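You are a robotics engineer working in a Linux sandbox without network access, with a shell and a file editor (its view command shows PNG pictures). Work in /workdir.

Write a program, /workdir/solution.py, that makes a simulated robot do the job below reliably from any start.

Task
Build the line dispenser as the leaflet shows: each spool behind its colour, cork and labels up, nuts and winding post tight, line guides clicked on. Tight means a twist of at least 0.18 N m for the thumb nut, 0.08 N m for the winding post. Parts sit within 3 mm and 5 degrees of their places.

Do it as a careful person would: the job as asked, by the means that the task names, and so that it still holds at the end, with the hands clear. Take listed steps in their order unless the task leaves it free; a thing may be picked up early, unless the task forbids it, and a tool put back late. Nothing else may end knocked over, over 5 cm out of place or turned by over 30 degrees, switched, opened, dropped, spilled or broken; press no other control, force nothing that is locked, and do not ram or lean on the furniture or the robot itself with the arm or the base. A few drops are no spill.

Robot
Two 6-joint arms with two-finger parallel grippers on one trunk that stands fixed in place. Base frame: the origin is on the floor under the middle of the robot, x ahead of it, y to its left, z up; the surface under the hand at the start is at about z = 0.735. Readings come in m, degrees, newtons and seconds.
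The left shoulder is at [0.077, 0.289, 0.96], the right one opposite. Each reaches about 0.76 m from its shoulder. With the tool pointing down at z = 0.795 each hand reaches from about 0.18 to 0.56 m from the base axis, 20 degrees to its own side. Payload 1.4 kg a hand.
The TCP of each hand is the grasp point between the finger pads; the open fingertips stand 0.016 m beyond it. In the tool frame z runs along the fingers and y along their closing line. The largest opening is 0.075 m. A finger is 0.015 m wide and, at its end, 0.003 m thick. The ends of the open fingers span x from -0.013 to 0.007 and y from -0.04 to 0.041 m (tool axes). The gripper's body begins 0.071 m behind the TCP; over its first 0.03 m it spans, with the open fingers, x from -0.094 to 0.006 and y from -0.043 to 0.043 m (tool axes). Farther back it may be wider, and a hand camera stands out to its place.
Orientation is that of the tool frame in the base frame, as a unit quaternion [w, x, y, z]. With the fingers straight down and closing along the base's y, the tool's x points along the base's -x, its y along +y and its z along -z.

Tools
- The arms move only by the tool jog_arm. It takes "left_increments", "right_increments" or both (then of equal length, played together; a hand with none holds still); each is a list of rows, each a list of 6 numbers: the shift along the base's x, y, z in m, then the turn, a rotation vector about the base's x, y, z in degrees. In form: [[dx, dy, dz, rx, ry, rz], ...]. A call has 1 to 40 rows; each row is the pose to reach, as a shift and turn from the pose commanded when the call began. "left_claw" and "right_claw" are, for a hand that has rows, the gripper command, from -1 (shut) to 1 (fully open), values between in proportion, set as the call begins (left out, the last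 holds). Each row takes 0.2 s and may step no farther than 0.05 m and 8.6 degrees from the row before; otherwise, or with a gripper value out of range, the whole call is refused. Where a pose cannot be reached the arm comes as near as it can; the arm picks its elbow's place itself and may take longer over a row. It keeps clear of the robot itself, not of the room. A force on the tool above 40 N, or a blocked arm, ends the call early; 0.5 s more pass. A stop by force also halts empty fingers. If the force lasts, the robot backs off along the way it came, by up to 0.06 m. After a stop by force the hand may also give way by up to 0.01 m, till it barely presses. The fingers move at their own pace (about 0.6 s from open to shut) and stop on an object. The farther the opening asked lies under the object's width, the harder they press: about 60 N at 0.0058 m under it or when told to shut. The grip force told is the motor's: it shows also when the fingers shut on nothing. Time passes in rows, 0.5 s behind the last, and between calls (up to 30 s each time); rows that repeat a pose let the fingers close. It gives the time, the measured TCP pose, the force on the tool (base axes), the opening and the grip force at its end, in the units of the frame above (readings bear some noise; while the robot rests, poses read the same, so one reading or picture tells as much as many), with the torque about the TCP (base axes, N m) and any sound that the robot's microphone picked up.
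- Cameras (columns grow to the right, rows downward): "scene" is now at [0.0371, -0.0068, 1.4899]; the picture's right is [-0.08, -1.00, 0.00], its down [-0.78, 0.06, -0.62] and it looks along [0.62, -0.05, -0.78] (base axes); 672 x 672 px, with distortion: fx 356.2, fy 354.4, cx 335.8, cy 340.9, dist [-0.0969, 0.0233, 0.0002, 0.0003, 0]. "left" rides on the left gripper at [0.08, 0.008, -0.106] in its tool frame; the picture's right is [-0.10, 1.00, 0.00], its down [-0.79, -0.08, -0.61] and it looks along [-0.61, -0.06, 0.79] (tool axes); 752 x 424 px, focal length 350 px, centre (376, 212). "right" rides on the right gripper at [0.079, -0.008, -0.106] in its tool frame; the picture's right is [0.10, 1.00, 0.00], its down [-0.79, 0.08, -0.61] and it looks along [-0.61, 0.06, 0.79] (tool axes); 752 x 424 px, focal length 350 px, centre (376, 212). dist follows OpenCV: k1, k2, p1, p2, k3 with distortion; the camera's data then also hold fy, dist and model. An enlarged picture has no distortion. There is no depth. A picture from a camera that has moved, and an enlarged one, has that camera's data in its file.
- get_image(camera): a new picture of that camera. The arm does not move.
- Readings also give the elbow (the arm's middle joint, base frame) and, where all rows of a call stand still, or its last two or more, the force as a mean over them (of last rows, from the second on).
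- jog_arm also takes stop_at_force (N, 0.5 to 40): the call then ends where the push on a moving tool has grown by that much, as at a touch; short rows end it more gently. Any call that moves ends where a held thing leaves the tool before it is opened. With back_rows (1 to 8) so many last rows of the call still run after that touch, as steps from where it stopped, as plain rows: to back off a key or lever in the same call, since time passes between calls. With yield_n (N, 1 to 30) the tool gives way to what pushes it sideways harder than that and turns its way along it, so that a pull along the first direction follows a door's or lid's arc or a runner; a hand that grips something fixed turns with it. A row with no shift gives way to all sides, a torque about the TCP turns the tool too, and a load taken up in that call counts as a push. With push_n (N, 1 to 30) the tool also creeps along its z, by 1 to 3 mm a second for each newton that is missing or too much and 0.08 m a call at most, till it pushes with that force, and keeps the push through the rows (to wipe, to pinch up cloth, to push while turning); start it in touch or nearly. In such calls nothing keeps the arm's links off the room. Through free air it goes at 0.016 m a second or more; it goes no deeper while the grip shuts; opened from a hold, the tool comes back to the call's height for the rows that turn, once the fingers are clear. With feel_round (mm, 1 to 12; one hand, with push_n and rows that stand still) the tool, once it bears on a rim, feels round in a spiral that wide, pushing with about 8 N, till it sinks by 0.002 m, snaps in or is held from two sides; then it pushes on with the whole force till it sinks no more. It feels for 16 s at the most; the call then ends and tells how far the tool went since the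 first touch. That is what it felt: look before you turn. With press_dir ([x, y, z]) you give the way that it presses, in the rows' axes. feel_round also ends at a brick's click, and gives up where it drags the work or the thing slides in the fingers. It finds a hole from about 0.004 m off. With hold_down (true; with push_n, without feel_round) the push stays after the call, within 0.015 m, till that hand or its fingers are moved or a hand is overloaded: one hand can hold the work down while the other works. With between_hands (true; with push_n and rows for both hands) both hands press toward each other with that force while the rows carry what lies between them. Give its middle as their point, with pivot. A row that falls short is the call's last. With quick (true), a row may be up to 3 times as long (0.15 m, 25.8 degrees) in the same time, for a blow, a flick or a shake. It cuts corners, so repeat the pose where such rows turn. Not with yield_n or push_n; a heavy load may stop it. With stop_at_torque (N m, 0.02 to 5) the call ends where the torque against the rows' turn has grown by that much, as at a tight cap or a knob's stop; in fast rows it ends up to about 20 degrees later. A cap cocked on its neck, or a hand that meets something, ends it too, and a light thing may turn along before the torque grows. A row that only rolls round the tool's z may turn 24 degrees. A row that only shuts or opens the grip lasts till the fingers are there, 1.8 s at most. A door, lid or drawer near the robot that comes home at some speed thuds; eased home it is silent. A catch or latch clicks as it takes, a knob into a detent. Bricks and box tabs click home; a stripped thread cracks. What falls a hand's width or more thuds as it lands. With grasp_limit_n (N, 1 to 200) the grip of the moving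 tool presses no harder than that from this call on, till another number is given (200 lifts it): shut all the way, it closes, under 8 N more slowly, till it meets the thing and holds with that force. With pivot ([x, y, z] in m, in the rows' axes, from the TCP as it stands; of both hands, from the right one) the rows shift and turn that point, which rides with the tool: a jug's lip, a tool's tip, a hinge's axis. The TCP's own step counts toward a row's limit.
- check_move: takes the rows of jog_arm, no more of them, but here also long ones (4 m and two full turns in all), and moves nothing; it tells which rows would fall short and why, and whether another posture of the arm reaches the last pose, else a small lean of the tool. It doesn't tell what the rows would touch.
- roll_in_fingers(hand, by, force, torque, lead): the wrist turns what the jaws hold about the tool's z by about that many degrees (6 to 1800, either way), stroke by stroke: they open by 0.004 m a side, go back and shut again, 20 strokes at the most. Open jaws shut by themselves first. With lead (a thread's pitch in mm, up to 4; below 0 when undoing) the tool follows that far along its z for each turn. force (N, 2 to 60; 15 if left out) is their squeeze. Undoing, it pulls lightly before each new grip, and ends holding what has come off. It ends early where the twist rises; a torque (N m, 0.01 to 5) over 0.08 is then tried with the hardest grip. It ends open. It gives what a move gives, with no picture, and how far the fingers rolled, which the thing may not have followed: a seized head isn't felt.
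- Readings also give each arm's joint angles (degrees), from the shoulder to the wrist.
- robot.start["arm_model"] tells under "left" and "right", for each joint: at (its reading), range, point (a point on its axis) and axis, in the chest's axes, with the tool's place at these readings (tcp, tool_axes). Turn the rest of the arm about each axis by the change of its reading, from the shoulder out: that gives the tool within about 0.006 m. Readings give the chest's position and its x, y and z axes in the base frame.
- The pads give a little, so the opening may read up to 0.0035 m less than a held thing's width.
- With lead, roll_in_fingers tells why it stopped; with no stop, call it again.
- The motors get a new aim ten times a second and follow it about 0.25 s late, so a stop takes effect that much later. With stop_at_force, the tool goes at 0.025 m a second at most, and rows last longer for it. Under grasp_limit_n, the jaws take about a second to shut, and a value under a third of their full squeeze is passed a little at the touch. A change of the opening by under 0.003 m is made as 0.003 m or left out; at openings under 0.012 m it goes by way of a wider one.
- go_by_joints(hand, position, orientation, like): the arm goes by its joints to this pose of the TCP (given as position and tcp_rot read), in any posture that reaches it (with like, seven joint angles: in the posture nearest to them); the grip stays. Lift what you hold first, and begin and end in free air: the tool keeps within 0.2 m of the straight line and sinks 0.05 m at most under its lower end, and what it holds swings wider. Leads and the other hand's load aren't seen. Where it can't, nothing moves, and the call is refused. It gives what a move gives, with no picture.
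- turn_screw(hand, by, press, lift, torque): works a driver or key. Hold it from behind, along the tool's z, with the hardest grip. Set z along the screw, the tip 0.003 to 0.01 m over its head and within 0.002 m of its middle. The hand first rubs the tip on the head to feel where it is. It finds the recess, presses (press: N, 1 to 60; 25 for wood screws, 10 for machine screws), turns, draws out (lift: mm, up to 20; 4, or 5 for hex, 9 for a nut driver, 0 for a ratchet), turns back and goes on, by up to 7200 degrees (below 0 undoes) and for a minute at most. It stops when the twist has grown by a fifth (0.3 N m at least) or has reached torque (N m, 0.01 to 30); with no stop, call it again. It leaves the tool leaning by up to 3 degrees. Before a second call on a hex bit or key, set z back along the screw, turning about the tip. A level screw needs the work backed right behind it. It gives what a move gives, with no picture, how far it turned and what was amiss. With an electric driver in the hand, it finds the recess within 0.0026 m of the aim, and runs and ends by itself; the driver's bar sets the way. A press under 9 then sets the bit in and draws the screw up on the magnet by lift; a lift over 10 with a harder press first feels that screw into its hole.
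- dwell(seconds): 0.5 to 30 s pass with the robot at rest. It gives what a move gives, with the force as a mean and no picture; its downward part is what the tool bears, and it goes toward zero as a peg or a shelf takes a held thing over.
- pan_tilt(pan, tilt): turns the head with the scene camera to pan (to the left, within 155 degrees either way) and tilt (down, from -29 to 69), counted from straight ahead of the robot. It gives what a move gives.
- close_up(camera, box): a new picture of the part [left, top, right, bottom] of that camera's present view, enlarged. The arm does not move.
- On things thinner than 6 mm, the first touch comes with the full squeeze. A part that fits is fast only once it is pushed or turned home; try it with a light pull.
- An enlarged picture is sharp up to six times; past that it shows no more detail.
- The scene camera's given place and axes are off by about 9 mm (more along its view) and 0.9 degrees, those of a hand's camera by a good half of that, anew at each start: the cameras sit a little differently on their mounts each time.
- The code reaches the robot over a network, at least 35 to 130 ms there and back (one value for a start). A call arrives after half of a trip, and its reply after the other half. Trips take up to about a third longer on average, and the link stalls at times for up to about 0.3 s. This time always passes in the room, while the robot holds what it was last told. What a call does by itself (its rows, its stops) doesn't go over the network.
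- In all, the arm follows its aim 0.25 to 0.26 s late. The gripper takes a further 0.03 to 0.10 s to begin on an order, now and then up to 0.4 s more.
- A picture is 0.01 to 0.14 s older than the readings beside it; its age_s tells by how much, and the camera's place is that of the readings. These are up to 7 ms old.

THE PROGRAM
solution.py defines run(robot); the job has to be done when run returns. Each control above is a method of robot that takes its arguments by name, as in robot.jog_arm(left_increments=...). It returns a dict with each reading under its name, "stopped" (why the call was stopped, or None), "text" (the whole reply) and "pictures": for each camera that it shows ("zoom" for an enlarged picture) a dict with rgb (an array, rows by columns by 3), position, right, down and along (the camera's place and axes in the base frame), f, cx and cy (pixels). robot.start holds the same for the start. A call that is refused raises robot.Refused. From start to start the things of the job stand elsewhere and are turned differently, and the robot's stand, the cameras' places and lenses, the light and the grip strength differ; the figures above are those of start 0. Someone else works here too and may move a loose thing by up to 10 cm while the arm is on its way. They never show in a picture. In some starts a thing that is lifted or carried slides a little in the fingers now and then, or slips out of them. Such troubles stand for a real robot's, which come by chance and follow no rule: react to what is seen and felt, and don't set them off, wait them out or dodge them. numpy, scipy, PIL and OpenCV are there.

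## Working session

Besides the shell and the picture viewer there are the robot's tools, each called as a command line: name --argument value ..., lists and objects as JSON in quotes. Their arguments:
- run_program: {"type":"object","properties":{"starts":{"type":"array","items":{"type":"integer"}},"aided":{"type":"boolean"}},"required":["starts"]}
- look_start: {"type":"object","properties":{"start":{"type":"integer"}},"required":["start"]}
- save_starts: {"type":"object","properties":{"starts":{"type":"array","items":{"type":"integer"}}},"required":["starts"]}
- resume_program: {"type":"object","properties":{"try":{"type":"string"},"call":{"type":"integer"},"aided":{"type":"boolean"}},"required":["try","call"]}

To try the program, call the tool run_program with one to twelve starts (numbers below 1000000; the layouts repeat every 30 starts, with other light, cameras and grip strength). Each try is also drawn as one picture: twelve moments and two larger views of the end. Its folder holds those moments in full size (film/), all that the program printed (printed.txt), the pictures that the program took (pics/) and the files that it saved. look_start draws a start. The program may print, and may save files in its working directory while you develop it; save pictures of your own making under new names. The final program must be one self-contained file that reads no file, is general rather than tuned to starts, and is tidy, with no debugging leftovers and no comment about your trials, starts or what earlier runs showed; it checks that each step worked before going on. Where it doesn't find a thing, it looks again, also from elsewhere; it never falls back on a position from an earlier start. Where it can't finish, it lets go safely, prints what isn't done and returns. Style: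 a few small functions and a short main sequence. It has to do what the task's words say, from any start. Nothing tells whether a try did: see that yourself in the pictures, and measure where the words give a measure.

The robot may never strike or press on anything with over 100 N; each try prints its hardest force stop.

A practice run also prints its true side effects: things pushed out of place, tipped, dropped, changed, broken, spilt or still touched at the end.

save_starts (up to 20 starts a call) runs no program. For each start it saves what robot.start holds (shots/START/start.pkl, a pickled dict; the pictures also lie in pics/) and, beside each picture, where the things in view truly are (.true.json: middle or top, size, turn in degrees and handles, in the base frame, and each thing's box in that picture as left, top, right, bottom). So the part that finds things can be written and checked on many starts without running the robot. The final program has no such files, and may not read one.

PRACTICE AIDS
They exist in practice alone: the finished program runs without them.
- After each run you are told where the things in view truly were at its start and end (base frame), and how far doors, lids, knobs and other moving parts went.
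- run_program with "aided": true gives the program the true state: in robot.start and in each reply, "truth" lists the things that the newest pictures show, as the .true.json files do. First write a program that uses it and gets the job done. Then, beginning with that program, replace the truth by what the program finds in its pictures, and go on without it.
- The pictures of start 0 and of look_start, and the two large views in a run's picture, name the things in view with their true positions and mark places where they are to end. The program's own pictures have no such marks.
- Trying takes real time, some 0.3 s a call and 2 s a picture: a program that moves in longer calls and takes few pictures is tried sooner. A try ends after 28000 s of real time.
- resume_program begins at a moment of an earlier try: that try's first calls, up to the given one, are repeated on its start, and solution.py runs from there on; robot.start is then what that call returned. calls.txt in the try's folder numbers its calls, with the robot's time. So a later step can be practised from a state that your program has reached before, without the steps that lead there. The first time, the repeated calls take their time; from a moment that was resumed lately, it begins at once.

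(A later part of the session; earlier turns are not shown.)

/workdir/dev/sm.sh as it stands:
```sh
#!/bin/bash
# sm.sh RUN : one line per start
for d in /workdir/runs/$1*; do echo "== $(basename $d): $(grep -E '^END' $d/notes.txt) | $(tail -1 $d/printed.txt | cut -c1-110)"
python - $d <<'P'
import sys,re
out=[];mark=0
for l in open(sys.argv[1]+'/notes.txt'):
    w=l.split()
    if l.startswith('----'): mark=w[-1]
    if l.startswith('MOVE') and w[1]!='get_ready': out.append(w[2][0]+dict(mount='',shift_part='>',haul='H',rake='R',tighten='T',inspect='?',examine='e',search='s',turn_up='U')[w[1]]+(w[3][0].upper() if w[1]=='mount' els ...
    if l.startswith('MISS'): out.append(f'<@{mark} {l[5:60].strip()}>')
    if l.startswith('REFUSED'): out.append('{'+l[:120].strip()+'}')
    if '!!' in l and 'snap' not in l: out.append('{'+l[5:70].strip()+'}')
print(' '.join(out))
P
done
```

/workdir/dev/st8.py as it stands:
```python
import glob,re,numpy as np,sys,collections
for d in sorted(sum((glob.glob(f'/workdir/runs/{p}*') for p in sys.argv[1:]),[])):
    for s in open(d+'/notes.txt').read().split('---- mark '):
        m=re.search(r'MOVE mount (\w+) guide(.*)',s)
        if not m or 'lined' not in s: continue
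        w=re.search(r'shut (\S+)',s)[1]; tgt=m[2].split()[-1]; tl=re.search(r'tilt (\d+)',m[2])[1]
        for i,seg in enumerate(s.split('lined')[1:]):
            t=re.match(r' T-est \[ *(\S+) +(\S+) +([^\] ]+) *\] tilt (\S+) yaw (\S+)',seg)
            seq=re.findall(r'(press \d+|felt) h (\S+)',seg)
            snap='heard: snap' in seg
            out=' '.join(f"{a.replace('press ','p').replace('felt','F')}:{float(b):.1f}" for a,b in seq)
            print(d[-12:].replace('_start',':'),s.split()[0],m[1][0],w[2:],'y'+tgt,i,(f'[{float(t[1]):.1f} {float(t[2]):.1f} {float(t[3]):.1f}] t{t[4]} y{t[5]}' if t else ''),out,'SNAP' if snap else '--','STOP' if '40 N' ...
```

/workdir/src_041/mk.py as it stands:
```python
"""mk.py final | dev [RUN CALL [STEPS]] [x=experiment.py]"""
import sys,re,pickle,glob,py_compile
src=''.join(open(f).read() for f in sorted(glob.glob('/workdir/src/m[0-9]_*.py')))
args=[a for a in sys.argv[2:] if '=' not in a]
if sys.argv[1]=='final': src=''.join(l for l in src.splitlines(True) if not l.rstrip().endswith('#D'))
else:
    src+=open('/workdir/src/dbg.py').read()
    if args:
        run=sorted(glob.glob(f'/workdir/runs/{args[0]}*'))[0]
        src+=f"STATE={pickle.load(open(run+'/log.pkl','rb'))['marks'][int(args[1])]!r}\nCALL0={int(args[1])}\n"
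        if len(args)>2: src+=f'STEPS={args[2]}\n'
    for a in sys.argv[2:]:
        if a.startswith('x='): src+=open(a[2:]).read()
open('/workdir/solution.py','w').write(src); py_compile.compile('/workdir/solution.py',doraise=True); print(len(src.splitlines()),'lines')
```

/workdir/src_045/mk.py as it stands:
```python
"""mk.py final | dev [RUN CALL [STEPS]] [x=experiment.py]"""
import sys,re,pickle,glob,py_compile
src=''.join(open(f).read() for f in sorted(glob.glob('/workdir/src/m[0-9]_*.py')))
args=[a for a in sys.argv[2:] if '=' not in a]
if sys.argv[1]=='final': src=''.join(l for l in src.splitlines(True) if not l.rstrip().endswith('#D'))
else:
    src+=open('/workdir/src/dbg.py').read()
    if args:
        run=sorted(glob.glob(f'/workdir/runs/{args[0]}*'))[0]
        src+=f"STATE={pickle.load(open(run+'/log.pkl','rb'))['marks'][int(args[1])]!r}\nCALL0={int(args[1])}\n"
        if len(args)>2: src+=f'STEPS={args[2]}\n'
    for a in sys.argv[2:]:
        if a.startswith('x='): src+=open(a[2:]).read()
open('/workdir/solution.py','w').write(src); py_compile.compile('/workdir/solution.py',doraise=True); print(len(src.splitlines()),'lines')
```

run_program --starts '[431,432,433,434,435,436,437,438,439,440,441]'

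```text
start 431: the program ran to its end; ended at 2036 s after 1120 calls; force stops 0; side effects: none; picture: runs/048_start431/film.png
truly, at the start (base frame, m): dispenser base middle [0.587, 0.024, 0.769], turned -110.0 degrees; brake disc middle [0.373, -0.081, 0.74], turned -170.0 degrees; suture spool middle [0.593, 0.235, 0.749], turned -124.0 degrees; brake disc middle [0.438, 0.064, 0.74], turned 86.0 degrees; suture spool middle [0.659, 0.323, 0.749], turned -113.0 degrees; brake disc middle [0.763, 0.232, 0.74], turned -110.0 degrees; suture spool middle [0.484, 0.287, 0.749], turned -24.0 degrees; thumb nut middle [0.555, -0.297, 0.747], turned 4.0 degrees; line guide middle [0.466, -0.304, 0.755], turned -78.0 degrees; thumb nut middle [0.56, -0.367, 0.747], turned 4.0 degrees; line guide middle [0.469, -0.356, 0.755], turned -98.0 degrees; thumb nut middle [0.565, -0.437, 0.747], turned 4.0 degrees; line guide middle [0.473, -0.408, 0.755], turned -81.0 degrees; winding post middle [0.482, -0.458, 0.77], turned 4.0 degrees; fittings tray middle [0.511, -0.376, 0.74], turned -86.0 degrees
truly, at the end (base frame, m): dispenser base middle [0.345, 0.012, 0.769], turned -83.0 degrees; suture spool middle [0.362, 0.107, 0.771], turned -126.0 degrees; suture spool middle [0.371, 0.027, 0.771], turned 172.0 degrees; suture spool middle [0.381, -0.052, 0.771], turned -132.0 degrees; thumb nut middle [0.362, 0.106, 0.793], turned 62.0 degrees; line guide middle [0.31, 0.1, 0.763], turned -83.0 degrees; thumb nut middle [0.371, 0.027, 0.793], turned -21.0 degrees; line guide middle [0.32, 0.021, 0.763], turned -84.0 degrees; thumb nut middle [0.381, -0.053, 0.793], turned -51.0 degrees; line guide middle [0.329, -0.059, 0.763], turned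 -83.0 degrees; winding post middle [0.323, -0.112, 0.778], turned 65.0 degrees; fittings tray middle [0.511, -0.376, 0.74], turned -86.0 degrees
The line dispenser is built.

start 432: the program ran to its end; ended at 1906 s after 1036 calls; force stops 0; side effects: none; picture: runs/048_start432/film.png
truly, at the start (base frame, m): dispenser base middle [0.373, 0.159, 0.769], turned -160.0 degrees; brake disc middle [0.636, 0.351, 0.74], turned 10.0 degrees; suture spool middle [0.475, 0.421, 0.749], turned -128.0 degrees; brake disc middle [0.586, 0.262, 0.74], turned 119.0 degrees; suture spool middle [0.636, 0.488, 0.749], turned -114.0 degrees; brake disc middle [0.711, 0.539, 0.74], turned -72.0 degrees; suture spool middle [0.435, 0.563, 0.749], turned -44.0 degrees; thumb nut middle [0.589, -0.096, 0.747], turned -21.0 degrees; line guide middle [0.505, -0.063, 0.755], turned -103.0 degrees; thumb nut middle [0.564, -0.161, 0.747], turned -21.0 degrees; line guide middle [0.486, -0.112, 0.755], turned -123.0 degrees; thumb nut middle [0.538, -0.226, 0.747], turned -21.0 degrees; line guide middle [0.468, -0.16, 0.755], turned -106.0 degrees; winding post middle [0.454, -0.21, 0.77], turned -21.0 degrees; fittings tray middle [0.515, -0.148, 0.74], turned -111.0 degrees
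truly, at the end (base frame, m): dispenser base middle [0.402, 0.078, 0.769], turned -124.0 degrees; suture spool middle [0.477, 0.138, 0.771], turned -131.0 degrees; suture spool middle [0.432, 0.072, 0.771], turned -162.0 degrees; brake disc middle [0.387, 0.005, 0.752], turned -165.0 degrees; suture spool middle [0.387, 0.005, 0.771], turned -117.0 degrees; thumb nut middle [0.386, 0.006, 0.793], turned -16.0 degrees; line guide middle [0.389, 0.101, 0.763], turned 56.0 degrees; thumb nut middle [0.432, 0.072, 0.793], turned 7.0 degrees; line guide middle [0.434, 0.167, 0.763], turned -123.0 degrees; thumb nut middle [0.477, 0.138, 0.793], turned -40.0 degrees; line guide middle [0.344, 0.035, 0.763], turned -124.0 degrees; winding post middle [0.304, -0.001, 0.778], turned 21.0 degrees; fittings tray middle [0.515, -0.148, 0.74], turned -111.0 degrees; tissue box middle [0.207, -0.785, 0.886], turned 176.0 degrees
The line dispenser is built.

start 433: the program ran to its end; ended at 1869 s after 1028 calls; force stops 0; side effects: none; picture: runs/048_start433/film.png
truly, at the start (base frame, m): dispenser base middle [0.394, -0.179, 0.769], turned -174.0 degrees; brake disc middle [0.629, -0.106, 0.74], turned -113.0 degrees; suture spool middle [0.546, 0.152, 0.749], turned -110.0 degrees; brake disc middle [0.625, 0.192, 0.74], turned -111.0 degrees; suture spool middle [0.658, 0.032, 0.749], turned -99.0 degrees; brake disc middle [0.611, -0.264, 0.74], turned -104.0 degrees; suture spool middle [0.417, 0.019, 0.749], turned -32.0 degrees; thumb nut middle [0.57, -0.495, 0.747], turned -34.0 degrees; line guide middle [0.495, -0.445, 0.755], turned -116.0 degrees; thumb nut middle [0.531, -0.554, 0.747], turned -34.0 degrees; line guide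 middle [0.466, -0.489, 0.755], turned -136.0 degrees; thumb nut middle [0.492, -0.612, 0.747], turned -34.0 degrees; line guide middle [0.437, -0.532, 0.755], turned -119.0 degrees; winding post middle [0.413, -0.577, 0.77], turned -34.0 degrees; fittings tray middle [0.486, -0.53, 0.74], turned -124.0 degrees
truly, at the end (base frame, m): dispenser base middle [0.363, -0.033, 0.769], turned -100.0 degrees; suture spool middle [0.406, 0.053, 0.771], turned 141.0 degrees; suture spool middle [0.392, -0.025, 0.771], turned 179.0 degrees; suture spool middle [0.378, -0.104, 0.771], turned -137.0 degrees; thumb nut middle [0.379, -0.105, 0.793], turned 7.0 degrees; line guide middle [0.354, 0.062, 0.763], turned -99.0 degrees; thumb nut middle [0.405, 0.053, 0.793], turned 23.0 degrees; line guide middle [0.341, -0.017, 0.763], turned -99.0 degrees; thumb nut middle [0.392, -0.026, 0.793], turned 44.0 degrees; line guide middle [0.328, -0.096, 0.763], turned -99.0 degrees; winding post middle [0.307, -0.145, 0.778], turned 47.0 degrees; fittings tray middle [0.486, -0.53, 0.74], turned -124.0 degrees
The line dispenser is built.

start 434: the program ran to its end; ended at 1912 s after 1085 calls; force stops 0; side effects: none; picture: runs/048_start434/film.png
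truly, at the start (base frame, m): dispenser base middle [0.43, 0.138, 0.769], turned 9.0 degrees; brake disc middle [0.563, 0.319, 0.74], turned 69.0 degrees; suture spool middle [0.473, 0.38, 0.749], turned -177.0 degrees; brake disc middle [0.646, 0.195, 0.74], turned 82.0 degrees; brake disc middle [0.416, 0.284, 0.74], turned 96.0 degrees; suture spool middle [0.529, 0.519, 0.749], turned -38.0 degrees; thumb nut middle [0.591, -0.064, 0.747], turned -12.0 degrees; line guide middle [0.503, -0.045, 0.755], turned -94.0 degrees; thumb nut middle [0.577, -0.132, 0.747], turned -12.0 degrees; line guide middle [0.492, -0.096, 0.755], turned -114.0 degrees; thumb nut middle [0.562, -0.201, 0.747], turned -12.0 degrees; line guide middle [0.481, -0.147, 0.755], turned -97.0 degrees; winding post middle [0.476, -0.198, 0.77], turned -12.0 degrees; fittings tray middle [0.527, -0.127, 0.74], turned -102.0 degrees
truly, at the end (base frame, m): dispenser base middle [0.358, 0.076, 0.769], turned 56.0 degrees; suture spool middle [0.284, 0.015, 0.771], turned -73.0 degrees; suture spool middle [0.328, 0.081, 0.771], turned -142.0 degrees; suture spool middle [0.372, 0.148, 0.771], turned -91.0 degrees; thumb nut middle [0.373, 0.148, 0.793], turned 4.0 degrees; line guide middle [0.416, 0.119, 0.763], turned 56.0 degrees; thumb nut middle [0.328, 0.081, 0.793], turned 96.0 degrees; line guide middle [0.327, -0.014, 0.763], turned -124.0 degrees; thumb nut middle [0.284, 0.014, 0.793], turned -79.0 degrees; line guide middle [0.372, 0.052, 0.763], turned -123.0 degrees; winding post middle [0.455, 0.156, 0.778], turned 44.0 degrees; fittings tray middle [0.527, -0.127, 0.74], turned -102.0 degrees
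The line dispenser is built.

start 435: the program ran to its end; ended at 1907 s after 1041 calls; force stops 0; side effects: none; picture: runs/048_start435/film.png
truly, at the start (base frame, m): dispenser base middle [0.476, 0.09, 0.769], turned -94.0 degrees; brake disc middle [0.341, 0.124, 0.74], turned -45.0 degrees; suture spool middle [0.55, 0.37, 0.749], turned -67.0 degrees; brake disc middle [0.665, 0.239, 0.74], turned -94.0 degrees; suture spool middle [0.761, 0.328, 0.749], turned -48.0 degrees; brake disc middle [0.591, -0.013, 0.74], turned -85.0 degrees; suture spool middle [0.457, 0.352, 0.749], turned -74.0 degrees; thumb nut middle [0.528, -0.144, 0.747], turned 14.0 degrees; line guide middle [0.441, -0.166, 0.755], turned -68.0 degrees; thumb nut middle [0.546, -0.212, 0.747], turned 14.0 degrees; line guide middle [0.454, -0.217, 0.755], turned -88.0 degrees; thumb nut middle [0.563, -0.28, 0.747], turned 14.0 degrees; line guide middle [0.467, -0.267, 0.755], turned -71.0 degrees; winding post middle [0.484, -0.315, 0.77], turned 14.0 degrees; fittings tray middle [0.498, -0.229, 0.74], turned -76.0 degrees
truly, at the end (base frame, m): dispenser base middle [0.371, 0.044, 0.769], turned -96.0 degrees; suture spool middle [0.409, 0.132, 0.771], turned 166.0 degrees; suture spool middle [0.4, 0.053, 0.771], turned -86.0 degrees; suture spool middle [0.391, -0.026, 0.771], turned 172.0 degrees; thumb nut middle [0.409, 0.132, 0.793], turned -43.0 degrees; line guide middle [0.357, 0.138, 0.763], turned 84.0 degrees; thumb nut middle [0.4, 0.053, 0.793], turned 28.0 degrees; line guide middle [0.348, 0.058, 0.763], turned -96.0 degrees; thumb nut middle [0.391, -0.027, 0.793], turned 122.0 degrees; line guide middle [0.34, -0.021,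 0.763], turned -96.0 degrees; winding post middle [0.322, -0.072, 0.778], turned 59.0 degrees; fittings tray middle [0.498, -0.229, 0.74], turned -76.0 degrees; tissue box middle [0.207, -0.885, 0.886], turned 176.0 degrees
The line dispenser is built.

start 436: the program ran to its end; ended at 2117 s after 1172 calls; force stops 0; side effects: none; picture: runs/048_start436/film.png
truly, at the start (base frame, m): dispenser base middle [0.615, 0.057, 0.769], turned -66.0 degrees; brake disc middle [0.675, 0.477, 0.74], turned 145.0 degrees; brake disc middle [0.455, 0.302, 0.74], turned -121.0 degrees; suture spool middle [0.624, 0.407, 0.749], turned -90.0 degrees; brake disc middle [0.443, 0.05, 0.74], turned 145.0 degrees; suture spool middle [0.529, 0.419, 0.749], turned -64.0 degrees; thumb nut middle [0.581, -0.224, 0.747], turned 3.0 degrees; line guide middle [0.491, -0.228, 0.755], turned -79.0 degrees; thumb nut middle [0.584, -0.293, 0.747], turned 3.0 degrees; line guide middle [0.494, -0.28, 0.755], turned -99.0 degrees; thumb nut middle [0.588, -0.363, 0.747], turned 3.0 degrees; line guide middle [0.496, -0.332, 0.755], turned -82.0 degrees; winding post middle [0.504, -0.383, 0.77], turned 3.0 degrees; fittings tray middle [0.535, -0.301, 0.74], turned -87.0 degrees
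truly, at the end (base frame, m): dispenser base middle [0.385, 0.283, 0.769], turned -48.0 degrees; suture spool middle [0.343, 0.37, 0.771], turned -125.0 degrees; suture spool middle [0.397, 0.311, 0.771], turned -161.0 degrees; suture spool middle [0.451, 0.252, 0.771], turned -176.0 degrees; thumb nut middle [0.344, 0.37, 0.793], turned 70.0 degrees; line guide middle [0.305, 0.336, 0.763], turned 132.0 degrees; thumb nut middle [0.397, 0.311, 0.793], turned 65.0 degrees; line guide middle [0.359, 0.276, 0.763], turned 132.0 degrees; thumb nut middle [0.451, 0.251, 0.793], turned 86.0 degrees; line guide middle [0.412, 0.217, 0.763], turned -48.0 degrees; winding post middle [0.438, 0.17, 0.778], turned 46.0 degrees
The line dispenser is built.

start 437: the program ran to its end; ended at 1829 s after 989 calls; force stops 0; side effects: none; picture: runs/048_start437/film.png
truly, at the start (base frame, m): dispenser base middle [0.528, 0.098, 0.769], turned -87.0 degrees; brake disc middle [0.388, 0.106, 0.74], turned -140.0 degrees; suture spool middle [0.545, 0.327, 0.749], turned -79.0 degrees; brake disc middle [0.548, 0.456, 0.74], turned 178.0 degrees; suture spool middle [0.635, 0.393, 0.749], turned -87.0 degrees; brake disc middle [0.609, 0.461, 0.74], turned 7.0 degrees; suture spool middle [0.362, 0.233, 0.749], turned -45.0 degrees; thumb nut middle [0.495, -0.237, 0.747], turned -24.0 degrees; line guide middle [0.412, -0.201, 0.755], turned -106.0 degrees; thumb nut middle [0.466, -0.301, 0.747], turned -24.0 degrees; line guide middle [0.391, -0.248, 0.755], turned -126.0 degrees; thumb nut middle [0.438, -0.365, 0.747], turned -24.0 degrees; line guide middle [0.37, -0.296, 0.755], turned -109.0 degrees; winding post middle [0.354, -0.345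, 0.77], turned -24.0 degrees; fittings tray middle [0.418, -0.286, 0.74], turned -114.0 degrees
truly, at the end (base frame, m): dispenser base middle [0.345, 0.007, 0.769], turned -79.0 degrees; suture spool middle [0.355, 0.103, 0.771], turned 173.0 degrees; suture spool middle [0.37, 0.024, 0.771], turned -66.0 degrees; suture spool middle [0.385, -0.054, 0.771], turned -151.0 degrees; thumb nut middle [0.355, 0.103, 0.793], turned 94.0 degrees; line guide middle [0.304, 0.093, 0.763], turned -79.0 degrees; thumb nut middle [0.37, 0.024, 0.793], turned 7.0 degrees; line guide middle [0.319, 0.014, 0.763], turned -79.0 degrees; thumb nut middle [0.385, -0.054, 0.793], turned 7.0 degrees; line guide middle [0.334, -0.064, 0.763], turned -79.0 degrees; winding post middle [0.333, -0.118, 0.778], turned 26.0 degrees; fittings tray middle [0.418, -0.286, 0.74], turned -114.0 degrees
The line dispenser is built.

start 438: the program ran to its end; ended at 1929 s after 1030 calls; force stops 0; side effects: none; picture: runs/048_start438/film.png
truly, at the start (base frame, m): dispenser base middle [0.489, -0.177, 0.769], turned 173.0 degrees; brake disc middle [0.383, -0.016, 0.74], turned 81.0 degrees; suture spool middle [0.572, 0.052, 0.749], turned -89.0 degrees; brake disc middle [0.488, 0.291, 0.74], turned 144.0 degrees; suture spool middle [0.68, 0.183, 0.749], turned -120.0 degrees; brake disc middle [0.718, -0.016, 0.74], turned 105.0 degrees; suture spool middle [0.563, 0.148, 0.749], turned -88.0 degrees; thumb nut middle [0.542, -0.392, 0.747], turned -2.0 degrees; line guide middle [0.452, -0.389, 0.755], turned -84.0 degrees; thumb nut middle [0.54, -0.461, 0.747], turned -2.0 degrees; line guide middle [0.451, -0.441, 0.755], turned -104.0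 degrees; thumb nut middle [0.538, -0.531, 0.747], turned -2.0 degrees; line guide middle [0.449, -0.493, 0.755], turned -87.0 degrees; winding post middle [0.453, -0.544, 0.77], turned -2.0 degrees; fittings tray middle [0.49, -0.465, 0.74], turned -92.0 degrees
truly, at the end (base frame, m): dispenser base middle [0.357, -0.035, 0.769], turned 130.0 degrees; suture spool middle [0.393, -0.124, 0.771], turned -115.0 degrees; suture spool middle [0.343, -0.061, 0.771], turned -139.0 degrees; suture spool middle [0.291, 0.0, 0.771], turned -123.0 degrees; thumb nut middle [0.394, -0.123, 0.793], turned -36.0 degrees; line guide middle [0.434, -0.09, 0.763], turned -51.0 degrees; thumb nut middle [0.343, -0.062, 0.793], turned -51.0 degrees; line guide middle [0.383, -0.029, 0.763], turned -51.0 degrees; thumb nut middle [0.292, 0.0, 0.793], turned 60.0 degrees; line guide middle [0.332, 0.033, 0.763], turned -51.0 degrees; winding post middle [0.308, 0.081, 0.778], turned 97.0 degrees; fittings tray middle [0.49, -0.465, 0.74], turned -92.0 degrees
The line dispenser is built.

start 439: the program ran to its end; ended at 1896 s after 1037 calls; force stops 0; side effects: none; picture: runs/048_start439/film.png
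truly, at the start (base frame, m): dispenser base middle [0.545, -0.016, 0.769], turned -154.0 degrees; brake disc middle [0.276, 0.172, 0.74], turned -113.0 degrees; suture spool middle [0.464, 0.222, 0.749], turned -128.0 degrees; brake disc middle [0.642, 0.191, 0.74], turned 156.0 degrees; suture spool middle [0.635, 0.314, 0.749], turned -102.0 degrees; brake disc middle [0.464, 0.428, 0.74], turned 27.0 degrees; suture spool middle [0.469, 0.313, 0.749], turned -36.0 degrees; thumb nut middle [0.52, -0.216, 0.747], turned 12.0 degrees; line guide middle [0.432, -0.235, 0.755], turned -70.0 degrees; thumb nut middle [0.535, -0.285, 0.747], turned 12.0 degrees; line guide middle [0.443, -0.286, 0.755], turned -90.0 degrees; thumb nut middle [0.549, -0.353, 0.747], turned 12.0 degrees; line guide middle [0.454, -0.337, 0.755], turned -73.0 degrees; winding post middle [0.469, -0.386, 0.77], turned 12.0 degrees; fittings tray middle [0.487, -0.3, 0.74], turned -78.0 degrees
truly, at the end (base frame, m): dispenser base middle [0.352, -0.048, 0.769], turned 139.0 degrees; suture spool middle [0.402, -0.13, 0.771], turned -176.0 degrees; suture spool middle [0.342, -0.078, 0.771], turned 115.0 degrees; brake disc middle [0.342, -0.077, 0.752], turned 44.0 degrees; suture spool middle [0.282, -0.025, 0.771], turned -121.0 degrees; thumb nut middle [0.402, -0.13, 0.793], turned -82.0 degrees; line guide middle [0.376, -0.038, 0.763], turned -41.0 degrees; thumb nut middle [0.342, -0.077, 0.793], turned 122.0 degrees; line guide middle [0.437, -0.091, 0.763], turned -41.0 degrees; thumb nut middle [0.282, -0.025, 0.793], turned -127.0 degrees; line guide middle [0.316, 0.014, 0.763], turned -41.0 degrees; winding post middle [0.285, 0.058, 0.778], turned 125.0 degrees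; fittings tray middle [0.487, -0.3, 0.74], turned -78.0 degrees
The line dispenser is built.

start 440: the program ran to its end; ended at 2250 s after 1260 calls; force stops 0; side effects: none; picture: runs/048_start440/film.png
truly, at the start (base frame, m): dispenser base middle [0.653, 0.091, 0.769], turned -82.0 degrees; brake disc middle [0.795, 0.249, 0.74], turned 159.0 degrees; brake disc middle [0.464, 0.013, 0.74], turned 59.0 degrees; brake disc middle [0.383, 0.196, 0.74], turned -100.0 degrees; suture spool middle [0.502, 0.3, 0.749], turned -50.0 degrees; thumb nut middle [0.625, -0.218, 0.747], turned -35.0 degrees; line guide middle [0.551, -0.166, 0.755], turned -117.0 degrees; thumb nut middle [0.585, -0.275, 0.747], turned -35.0 degrees; line guide middle [0.521, -0.209, 0.755], turned -137.0 degrees; thumb nut middle [0.545, -0.333, 0.747], turned -35.0 degrees; line guide middle [0.492, -0.252, 0.755], turned -120.0 degrees; winding post middle [0.466, -0.296, 0.77], turned -35.0 degrees; fittings tray middle [0.541, -0.251, 0.74], turned -125.0 degrees
truly, at the end (base frame, m): dispenser base middle [0.322, -0.009, 0.769], turned -87.0 degrees; suture spool middle [0.345, 0.085, 0.771], turned -137.0 degrees; suture spool middle [0.348, 0.005, 0.771], turned -161.0 degrees; suture spool middle [0.353, -0.075, 0.771], turned -173.0 degrees; thumb nut middle [0.353, -0.075, 0.793], turned -13.0 degrees; line guide middle [0.301, -0.078, 0.763], turned -88.0 degrees; thumb nut middle [0.349, 0.005, 0.793], turned 14.0 degrees; line guide middle [0.293, 0.082, 0.763], turned -87.0 degrees; thumb nut middle [0.345, 0.085, 0.793], turned 7.0 degrees; line guide middle [0.297, 0.002, 0.763], turned -87.0 degrees; winding post middle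 [0.291, -0.13, 0.778], turned 7.0 degrees
The line dispenser is built.

start 441: the program ran to its end; ended at 1815 s after 1010 calls; force stops 0; side effects: none; picture: runs/048_start441/film.png
truly, at the start (base frame, m): dispenser base middle [0.529, 0.017, 0.769], turned 68.0 degrees; brake disc middle [0.612, 0.367, 0.74], turned 30.0 degrees; suture spool middle [0.59, 0.221, 0.749], turned -105.0 degrees; brake disc middle [0.522, 0.264, 0.74], turned 97.0 degrees; suture spool middle [0.693, 0.269, 0.749], turned -105.0 degrees; brake disc middle [0.685, -0.056, 0.74], turned 20.0 degrees; suture spool middle [0.446, 0.235, 0.749], turned -69.0 degrees; thumb nut middle [0.579, -0.283, 0.747], turned -9.0 degrees; line guide middle [0.49, -0.269, 0.755], turned -91.0 degrees; thumb nut middle [0.568, -0.353, 0.747], turned -9.0 degrees; line guide middle [0.482, -0.321, 0.755], turned -111.0 degrees; thumb nut middle [0.557, -0.422, 0.747], turned -9.0 degrees; line guide middle [0.474, -0.372, 0.755], turned -94.0 degrees; winding post middle [0.471, -0.423, 0.77], turned -9.0 degrees; fittings tray middle [0.518, -0.35, 0.74], turned -99.0 degrees
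truly, at the end (base frame, m): dispenser base middle [0.35, -0.039, 0.769], turned 91.0 degrees; suture spool middle [0.324, -0.131, 0.771], turned -151.0 degrees; suture spool middle [0.322, -0.052, 0.771], turned -169.0 degrees; suture spool middle [0.321, 0.029, 0.771], turned 82.0 degrees; thumb nut middle [0.321, 0.028, 0.793], turned -70.0 degrees; line guide middle [0.376, -0.131, 0.763], turned -89.0 degrees; thumb nut middle [0.324, -0.132, 0.793], turned -84.0 degrees; line guide middle [0.374, -0.051, 0.763], turned -90.0 degrees; thumb nut middle [0.322, -0.052, 0.793], turned -59.0 degrees; line guide middle [0.373, 0.029, 0.763], turned -89.0 degrees; winding post middle [0.384, 0.082, 0.778], turned 151.0 degrees; fittings tray middle [0.518, -0.35, 0.74], turned -99.0 degrees
The line dispenser is built.
```

```bash
cd /workdir; bash dev/sm.sh 048 | cut -c1-260; grep -h "heard" runs/048*/notes.txt | sed -E 's/.*heard: //' | sort | uniq -c; python dev/st8.py 048 | grep -v "SNAP $" | cut -c1-150; ls runs/048_start431; cat runs/048_start431/printed.txt
```

```text
== 048_start431: END t=2035.9 call=1120 pics=248 | The line dispenser is built.
r>d l>d lHs rHs rHs rHs lD rD l>s lRd lRd lRd lRd lRd lRd l>d lD {395 stopped in row 1 (left hand): it sank and bears again, or is} lS l>s lS lS rN lTn rN lTn rN rTn rG rG rG rP rTp
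== 048_start432: END t=1906.4 call=1036 pics=228 | The line dispenser is built.
rHs lD l>d lD l>s lRd lRd l>d lD lS lS lS r>n lN lTn rN lTn r>n rN lTn r>g lG rG {899 stopped in row 1 (right hand): it sank and bears again, or is} rG rP rTp
== 048_start433: END t=1868.7 call=1028 pics=222 | The line dispenser is built.
l>s rHs lHs lHs r>d rD l>d lD r>d rD lS l>s lS lS rN lTn rN rTn r>n rN rTn rG {866 stopped in row 1 (right hand): it sank and bears again, or is} rG rG {925 stopped in row 1 (right hand): it sank and bears again, or is} rP rTp
== 048_start434: END t=1912.2 call=1085 pics=246 | The line dispenser is built.
rHs lHs lD lD {133 stopped in row 1 (left hand): the held thing left the tool; t} <@119 it has slipped out of the fingers> l?d led lD l>d lD lS lRs l>s lS lS rN lTn r>n rN lTn r>n lN lTn rG rG r>g lG r>p lP lTp
== 048_start435: END t=1906.8 call=1041 pics=233 | The line dispenser is built.
l>d lHs lD l>d lD r>d <@170 the disc is not where it was> led led l>d lD lS lRs l>s lS lS r>n lN lTn rN lTn rN rTn rG rG {909 stopped in row 1 (right hand): it sank and bears again, or is} rG rP rTp
== 048_start436: END t=2116.8 call=1172 pics=248 | The line dispenser is built.
l>d l>s lHs lHs lHs lD lD l>s l>d lD lS l>s lS lS r>n lN lTn r>n lN lTn r>n lN lTn r>g lG r>g lG r>g lG r>p lP lTp
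== 048_start437: END t=1829.3 call=989 pics=225 | The line dispenser is built.
l>s l>d lHs lHs lD lD l>d lD lS l>s lS <@297 the spool is not where it was> l?s les lS lS rN lTn rN lTn rN rTn rG rG rG rP rTp
== 048_start438: END t=1928.9 call=1030 pics=224 | The line dispenser is built.
l>d rHs rHs l>d rD lD rRd r>d rD l>s rS l>s lS lS rN rTn rN rTn rN rTn rG rG rG rP lTp
== 048_start439: END t=1895.6 call=1037 pics=225 | The line dispenser is built.
l>d rHs lHs lHs l>d rD lD l>d lD l>s rS l>s lS lS rN rTn rN rTn rN {719 stopped in row 1 (right hand): it sank and bears again, or is} rTn rG rG rG {932 stopped in row 1 (right hand): it sank and bears again, or is} rP lTp
== 048_start440: END t=2250.4 call=1260 pics=282 | The line dispenser is built.
l>d l>s lHs l>s <@102 the spool is not where it was> les l>s lHs r>d l>d lHs lHs lD rD l>s l>s lRd l>d lD lS lS lS <@517 the spool does not go onto its pin> r?s les lS rN lTn rN lTn r>n rN rTn rG rG rG {1154 stopped in row 1 (right hand): it sank and bears aga
== 048_start441: END t=1814.9 call=1010 pics=220 | The line dispenser is built.
lHs rHs lD lHs l>d lD rRd rRd r>d rD l>s lS lRs l>s lS lS rN rTn rN rTn rN lTn rG {852 stopped in row 1 (right hand): it sank and bears again, or is} rG rG {908 stopped in row 1 (right hand): it sank and bears again, or is} rP lTp
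     33 snap
048:435 839 r 0133 y180 0  p3:9.1 F:9.9 -- 
048:435 839 r 0133 y180 1  p3:9.2 F:10.0 -- 
calls.txt
film
film.png
log.pkl
notes.txt
pics
printed.txt
solution.py
The line dispenser is built.
```

View /workdir/runs/048_start438/film.png

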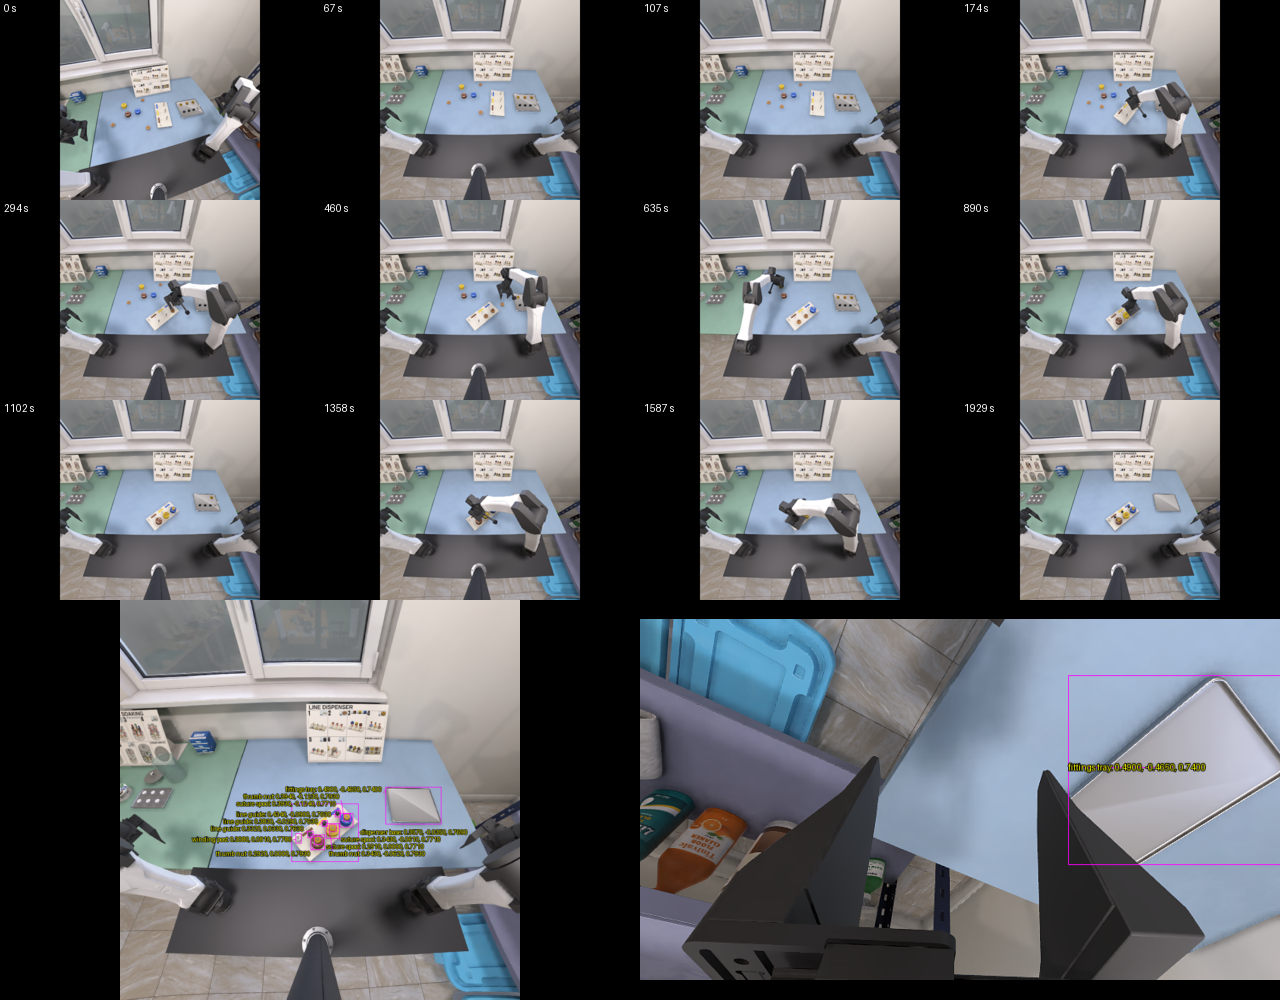

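```bash
cd /workdir/src; cp -r . ../src_048; python mk.py final; cd ..; awk 'length>120' solution.py | wc -l; grep -nE "note\(|truth|keep\(|#D|open\(|pickle|debug|start [0-9]|trial" solution.py; python -m pyflakes solution.py 2>&1 | head; grep -v '#D$' src/m3_vision.py
```

```text
1773 lines
0
python3.13: No module named pyflakes

# ---------------------------------------------------------------- pictures

BLUE = np.float32([5.1, -.12, -.13])        # the colour of the table in a middling light


def opponent(rgb):
    """Lightness, red over green and green over blue, all as logarithms."""
    log = np.log(rgb + 10)
    return np.stack([log.mean(-1), log[..., 0] - log[..., 1], log[..., 1] - log[..., 2]], -1)


def sample(image, pixels):
    flat = pixels.reshape(-1, pixels.shape[-2], 2).astype(np.float32)
    found = cv2.remap(image, flat, None, cv2.INTER_LINEAR, borderValue=(np.nan,) * 3)
    return found.reshape(pixels.shape[:-1] + image.shape[2:])


class View:
    """A picture without distortion, with the pose of its camera and the colour that the table usually has in it."""

    def __init__(self, picture, correction=np.eye(4), usual=BLUE):
        axes = Rotation.from_matrix(np.transpose([picture[k] for k in ('right', 'down', 'along')]))
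        self.pose = correction @ pose(picture['position'], axes.as_matrix())
        self.eye = self.pose[:3, 3]
        self.f, self.centre = picture['f'], np.array([picture['cx'], picture['cy']]) - .5
        self.rgb, self.usual = picture['rgb'].astype(np.float32), usual

    def pixels(self, points):
        seen = (points - self.eye) @ self.pose[:3, :3]
        return seen[..., :2] / np.maximum(seen[..., 2:], 1e-3) * self.f + self.centre

    def slope(self, points, directions):
        """The way that these directions run in the picture."""
        return unit(self.pixels(points + 1e-4 * directions) - self.pixels(points) + 1e-9)

    @cached_property
    def blue(self):
        """The colour of the table: the bluest that is widespread among those near the usual one."""
        colours = opponent(cv2.GaussianBlur(self.rgb, (0, 0), 1)[::4, ::4]).reshape(-1, 3)
        colours = colours[(colours[:, 0] > 4.2) & np.all(abs(colours - self.usual + .04)[:, 1:] < .13, 1)]
        warm = colours[:, 1:].sum(1)
        return np.median(colours[warm < np.percentile(warm, 10) + .14], 0) if len(warm) > 50 else self.usual

    @cached_property
    def tint(self):
        """Colours relative to that of the table."""
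        return opponent(cv2.GaussianBlur(self.rgb, (0, 0), 1)) - self.blue

    @cached_property
    def grain(self):
        """Direction of the edges as a doubled angle, nearly of unit length where they are clear."""
        log = np.log(cv2.GaussianBlur(self.rgb, (0, 0), 1) + 25)
        x, y = cv2.Sobel(log, -1, 1, 0) / 8, cv2.Sobel(log, -1, 0, 1) / 8
        grain = np.dstack([(x * x - y * y).mean(-1), (2 * x * y).mean(-1)])
        grain /= (x * x + y * y).mean(-1, keepdims=True) + .012 ** 2
        return cv2.GaussianBlur(grain, (0, 0), max(1, self.f / 700))

    def classes(self, points):
        """For each class of colour, which of the points show it."""
        light, red, yellow = np.moveaxis(sample(self.tint, self.pixels(points)), -1, 0)
        warm = red + yellow
        return dict(table=(warm < .13) & (warm > -.25) & (yellow < .12) & (light > -.9),
                    pale=(warm > .17) & (red < .26) & (yellow < .35) & (light > -.6),
                    grey=(warm > .12) & (warm < .3) & (light > -.9), black=light < -.8, blue=warm < -.3,
                    yellow=(yellow > .62) & (red > .1), brown=(red > .29) & (yellow < .62))


# ---------------------------------------------------------------- what things look like

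# Points on edges, the way the edges run and their outward side; then the step in colour
# across them, how far it may be off, and whether they lie in shade, so that only the hue tells.
Edges = namedtuple('Edges', 'points along out step spread shaded', defaults=(0, 1e3, False))

# Rims in mm: radius, height, and the cosine up to which they show, from the side of the eye.
RIMS = dict(disc=[(18.55, 10, -1), (18.96, 7.4, .35), (18.96, .35, .35), (5.33, 10, -1)],
            spool=[(26.6, 28, -1), (26.6, 0, .35), (26.6, 1.9, .75), (5.3, 28, -1)],
            nut=[(13.95, 15.4, -1), (13.45, 16, .75), (13.95, 5.4, .35), (5.15, 16, -1)],
            post=[(4.01, 61.9, -1), (5.52, 59.84, -.2), (8.95, 23.75, .3), (10.09, 0, .35)])
FLANKS = dict(post=[((6.25, 40), (5.52, 59.8)), ((10.09, 4), (10.09, 22))])    # from, to: radius, height
GUIDE_BODY, GUIDE_BEVEL, BASE_BEVEL = np.array([.01794, .014, .0223]), .00113, .0023
LABEL_STEPS = dict(blue=((-.5, -.35, -.5), (.2, .15, .18)), yellow=((-.3, .1, .8), (.2, .06, .3)),
                   brown=((-.75, .25, .18), (.25, .11, .14)))


def round_outline(kind, eye):
    """The rims and flanks of a standing round part that show from the eye, and the way they run."""
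    points, along, toward = [], [], np.arctan2(eye[1], eye[0])
    for radius, height, least in RIMS[kind]:
        a = np.linspace(-np.pi, np.pi, 48 if radius > 8 else 24, endpoint=False)
        a = a[np.cos(a) >= least] + toward
        out = np.c_[np.cos(a), np.sin(a), 0 * a]
        points.append(out * radius + height * UP)
        along.append(np.cross(UP, out))
    for foot, top in FLANKS.get(kind, ()):
        for a in toward + np.array([-1, 1]) * np.arccos(min(1, foot[0] / 1e3 / norm(eye[:2]))):
            points.append(np.linspace(foot, top, 14) @ [[np.cos(a), np.sin(a), 0], UP])
            along.append(np.tile(UP, (14, 1)))
    return np.vstack(points) / 1e3, np.vstack(along)


def profile_outline(kind, eye):
    """The rims and flanks of a round part that it does not hide itself, from whichever side it is seen."""
    profile, points, along = np.array(PROFILES[kind]), [], []
    for radius, height in profile:
        a = np.linspace(-np.pi, np.pi, int(radius * 2.5), endpoint=False)
        out = np.c_[np.cos(a), np.sin(a), 0 * a]
        points.append(out * radius + height * UP)
        along.append(np.cross(UP, out))
    for foot, top in zip(profile, profile[1:]):
        count = int((top[1] - foot[1]) / 1.5)
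        for a in np.radians(heading(eye)) + np.array([-1, 1]) * np.arccos(min(1, foot[0] / 1e3 / norm(eye[:2]))):
            points.append(np.linspace(foot, top, count) @ [[np.cos(a), np.sin(a), 0], UP])
            along.append(np.tile(UP, (count, 1)))
    points, along = np.vstack(points), np.vstack(along)
    sight = unit(eye * 1e3 - points)
    rays = points[:, None] + sight[:, None] * np.geomspace(1, 60, 40)[:, None]
    hidden = np.any(norm(rays[..., :2], axis=-1) < np.interp(rays[..., 2], *profile.T[::-1], 0, 0) - .2, 1)
    plain = ~hidden & (norm(np.cross(along, sight), axis=1) > .45)
    return points[plain] / 1e3, along[plain]


def guide_outline(eye):
    """The edges of the guide's body between a face that shows and one that does not, and of its eyelet."""
    middle, half = GUIDE_BODY * UP / 2, GUIDE_BODY / 2 - GUIDE_BEVEL
    points, along = [], []
    for corner in grid((-1, 0, 1), (-1, 0, 1), (-1, 0, 1)):
        if abs(corner).sum() == 2 and np.sum(corner * (eye - middle) > half) == 1:
            way = 1 - abs(corner)
            out = unit(np.cross(way, eye - middle - corner * half))
            points.append(middle + np.linspace(corner - way, corner + way, 16) * half
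                          + GUIDE_BEVEL * out * np.sign(out @ corner))
            along.append(np.tile(way, (16, 1)))
    for a in range(-120, 121, 8):
        way, _, spoke = rot([0, a, 0]).T
        out = unit(np.cross(way, eye - .0273 * UP))
        points.append(.0273 * UP + .0044 * spoke + .0012 * out * np.sign(out @ spoke))
        along.append(way)
    return np.vstack(points), np.vstack(along)


def rectangle(low, high, spacing):
    """Points along the sides of a level rectangle, and their outward directions."""
    corners = np.array([low, [high[0], low[1]], high, [low[0], high[1]], low]) @ np.eye(2, 3)
    points, out = [], []
    for a, b in zip(corners, corners[1:]):
        points.append(np.linspace(a, b, int(norm(b - a) / spacing) + 2)[1:-1])
        out.append(np.tile(np.cross(unit(b - a), UP), (len(points[-1]), 1)))
    return np.vstack(points), np.vstack(out)


def base_edges(eye):
    """The far sides of the base's top, the lower border of its near sides, and the borders of its labels."""
    points, out = rectangle(-BASE_HALF, BASE_HALF, .005)
    slant, along = np.sum((eye - points) * out, 1) / eye[2], np.cross(UP, out)
    far, near = slant < -.15, (slant > .05) & (np.arange(len(points)) % 2 == 0)
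    bevel = (points - BASE_BEVEL * (out + UP))[far]
    across = unit(np.cross(along[far], eye - bevel))
    edges = [Edges(bevel + BASE_BEVEL * across, along[far], across, (.25, .13, .16), (.4, .06, .08)),
             Edges(points[near] - .007 * UP, along[near], out[near], (0, .13, .16), (.4, .06, .08), True)]
    for colour, x in SLOTS.items():
        points, out = rectangle((x - LABEL_HALF, LABEL_Y[0]), (x + LABEL_HALF, LABEL_Y[1]), .0025)
        edges.append(Edges(points, np.cross(UP, out), out, *LABEL_STEPS[colour]))
    return edges


def edges_of(view, kind, T):
    """The edges that a thing at the pose T shows in this view, in its own frame."""
    eye = apply(inv(T), view.eye)
    if kind == 'base':
        return base_edges(eye)
    if kind in FALLS:
        kind, foot = FALLS[kind].kind, lie(kind)
        seen_from = apply(inv(foot), eye)
        points, along = guide_outline(seen_from) if kind == 'guide' else profile_outline(kind, seen_from)
        points, along = apply(foot, points), along @ foot[:3, :3].T
    else:
        points, along = guide_outline(eye) if kind == 'guide' else round_outline(kind, eye)
    return [Edges(points, along, unit(np.cross(along, eye - points)))]


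# ---------------------------------------------------------------- finding and measuring

def match_base(view, T, span, turns):
    """Rough pose of the base within span of T, from the colours in the plane of its top."""
    cell = .002 if span < .1 else .003
    xs, shifts = np.arange(-.16, .16, cell), np.arange(-.16 - span, .16 + span, cell)
    seen = view.classes(apply(T, grid(shifts, shifts)).reshape(len(shifts), -1, 3))
    best = -np.inf, T
    for turn in turns:
        x, y = (grid(xs, xs) @ rot(UP * turn)).T[:2].reshape(2, len(xs), -1)
        rim = np.maximum(abs(x) - BASE_HALF[0], abs(y) - BASE_HALF[1])
        labels = {colour: 4 * ((abs(x - at) < LABEL_HALF) & (y > LABEL_Y[0]) & (y < LABEL_Y[1]))
                  for colour, at in SLOTS.items()}
        weights = dict(labels, table=np.where(rim < 0, -1, .5 * (rim < .02)),
                       pale=np.where(rim < 0, .3, -1. * (rim < .02)) - sum(labels.values()) / 4)
        scores = sum(cv2.matchTemplate(np.float32(seen[k]), np.float32(w), cv2.TM_CCORR)
                     for k, w in weights.items())
        _, score, _, (j, i) = cv2.minMaxLoc(scores * cell ** 2)
        if score > best[0]:
            best = score, T @ upright([i * cell - span, j * cell - span, 0], turn)
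    return best


def agreement(view, kind, T, shifts):
    """The outline of a part at T, and how well each point of it shows (up to 1) after each of these shifts."""
    edges = edges_of(view, kind, T)[0]
    points = apply(T, edges.points)
    x, y = view.slope(points, edges.along @ T[:3, :3].T).T
    grain = np.nan_to_num(sample(view.grain, view.pixels(shifts[:, None] + points)))
    return points, grain[..., 0] * (y * y - x * x) - 2 * grain[..., 1] * x * y


def match_part(view, kind, T, span, turns=(0,), cell=.001):
    """Rough pose of a part within span of T, and how well its outline shows there (up to 1)."""
    steps = np.arange(-span, span + 1e-6, cell)
    shifts = grid(steps, steps) @ T[:3, :3].T
    best = -np.inf, T
    for turn in (0,) if kind in ROUND else turns:
        turned = T @ upright(0, turn)
        scores = agreement(view, kind, turned, shifts)[1].mean(1)
        if scores.max() > best[0]:
            best = scores.max(), pose(shifts[scores.argmax()]) @ turned
    return best


def evidence(view, kind, T):
    """A measure of the length of edges in the view that a part at T accounts for."""
    points, shown = agreement(view, kind, T, np.zeros((1, 3)))
    rays = unit(points - view.eye) * norm(T[:3, 3] - view.eye)
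    crowd = np.exp(-(norm(rays[:, None] - rays, axis=-1) / .0022) ** 2 / 2).sum(1)
    return np.sum((shown[0] - .15) / crowd)


def trace(view, T, edges, reach):
    """Seeks each edge point across its edge: those found, their pixels and the edge's normals."""
    points = apply(T, edges.points)
    along = view.slope(points, edges.along @ T[:3, :3].T)
    normal = along @ [[0, -1], [1, 0]]
    normal *= np.sign(np.sum(normal * view.slope(points, edges.out @ T[:3, :3].T), 1, keepdims=True))
    line = view.pixels(points)[:, None] + normal[:, None] * np.arange(-reach - 5, reach + 6)[:, None]
    profile = sum(sample(view.rgb, line + k * along[:, None]) for k in (-1, 0, 1)) / 3
    if edges.shaded:
        profile = 150 * (profile + 10) / (profile + 10).mean(-1, keepdims=True)
    at = [profile[:, k:k + 2 * reach + 1] for k in range(11)]
    inner, outer = sum(at[1:4]) / 3, sum(at[7:10]) / 3
    miss = np.sum(((opponent(inner) - opponent(outer) - edges.step) / edges.spread) ** 2, -1)
    contrast = norm(inner - outer, axis=-1) + 1e-3
    before, here, after = (np.sum((at[k - 1] - at[k + 1]) * (inner - outer), -1) / contrast for k in (4, 5, 6))
    crest = (miss < 7) & (here >= before) & (here >= after) & (here > contrast / 4)
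    offsets = np.arange(-reach, reach + 1)
    score = np.where(crest, np.sqrt(abs(here)) * np.exp(-miss / 8 - (offsets / (reach + 1)) ** 2 / 2), 0)
    i = np.flatnonzero(score.max(1) > 0)
    k = score[i].argmax(1)
    finer = (before - after)[i, k] / 2 / np.minimum((before - 2 * here + after)[i, k], -1e-6)
    return edges.points[i], line[i, k + 5] + normal[i] * finer[:, None], normal[i]


def fit(view, kind, guess, doubt, reaches):
    """Exact pose of a thing near the guess, and how many edge points bear it out.

    doubt: how far the guess may be off along, and (in radians) about, its own axes.
    """
    T, doubt = guess, np.asarray(doubt)
    for reach in reaches:
        found = [trace(view, T, edges, reach) for edges in edges_of(view, kind, T) if len(edges.points)]
        points, pixels, normals = map(np.concatenate, zip(*found))
        if len(points) < 10:
            return guess, 0
        for scale in np.geomspace(max(reach / 2, .8), max(reach / 8, .6), 5):
            seen = inv(view.pose) @ T
            X = apply(seen, points)
            miss = np.sum((view.pixels(apply(T, points)) - pixels) * normals, 1)
            pull = np.c_[normals, -np.sum(normals * X[:, :2], 1) / X[:, 2]] * view.f / X[:, 2:] @ seen[:3, :3]
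            J = np.c_[pull, np.cross(points, pull)]
            weights = 1 / (scale + miss ** 2 / scale) ** 2
            moved = inv(guess) @ T
            step = -np.linalg.solve(J.T * weights @ J + np.diag(doubt ** -2), J.T @ (weights * miss)
                                    + np.r_[moved[:3, 3], np.radians(rvec(moved[:3, :3]))] / doubt ** 2)
            T = T @ pose(step[:3], rot(np.degrees(step[3:])))
    return T, np.sum(abs(miss) < 1.5)


def tint_of(view, kind, T):
    """The middling colour of a part's top, or of its side where that tells more."""
    if kind in FALLS:
        width, height = KINDS[FALLS[kind].kind][:2]
        across = np.array([-.25, 0, .25]) * width
        points = apply(lie(kind), grid(across, across, np.array([.1, .3, .5]) * height))
    else:
        width, height = KINDS[kind][:2]
        sides = dict(spool=(.45, (.3, .6, 1)), guide=(.3, (.3, .6)), post=(.1, (.2, .6)))
        radius, heights = sides.get(kind, (.36, (1,)))
        a = np.radians(heading(apply(inv(T), view.eye)) + np.linspace(-1, 1, 12) * (60 if heights[0] < 1 else 165))
        points = np.vstack([np.c_[np.cos(a), np.sin(a), 0 * a] * radius * width + UP * height * h for h in heights])
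    return np.median(np.nan_to_num(sample(view.tint, view.pixels(apply(T, points)))), 0)


def shows_top(view, kind, foot):
    """Whether the end of a disc, spool or nut that faces the camera looks like its top."""
    width, height = KINDS[kind][:2]
    end = height - .001 if apply(inv(foot), view.eye)[2] > 0 else .001
    ring = np.vstack([np.outer(np.linspace(.25, .41, 12) * width, rot(UP * a)[:, 0]) for a in range(0, 360, 3)])
    pixels = view.pixels(apply(foot, ring + UP * end))
    edged = np.mean(norm(sample(view.grain, pixels), axis=-1) > .5)
    cork = np.mean(sample(view.tint, pixels)[:, 1:].sum(1) > .58)
    return dict(disc=cork > .5, spool=edged > .1, nut=edged < .25)[kind]        # cork, lettering, no collar
```

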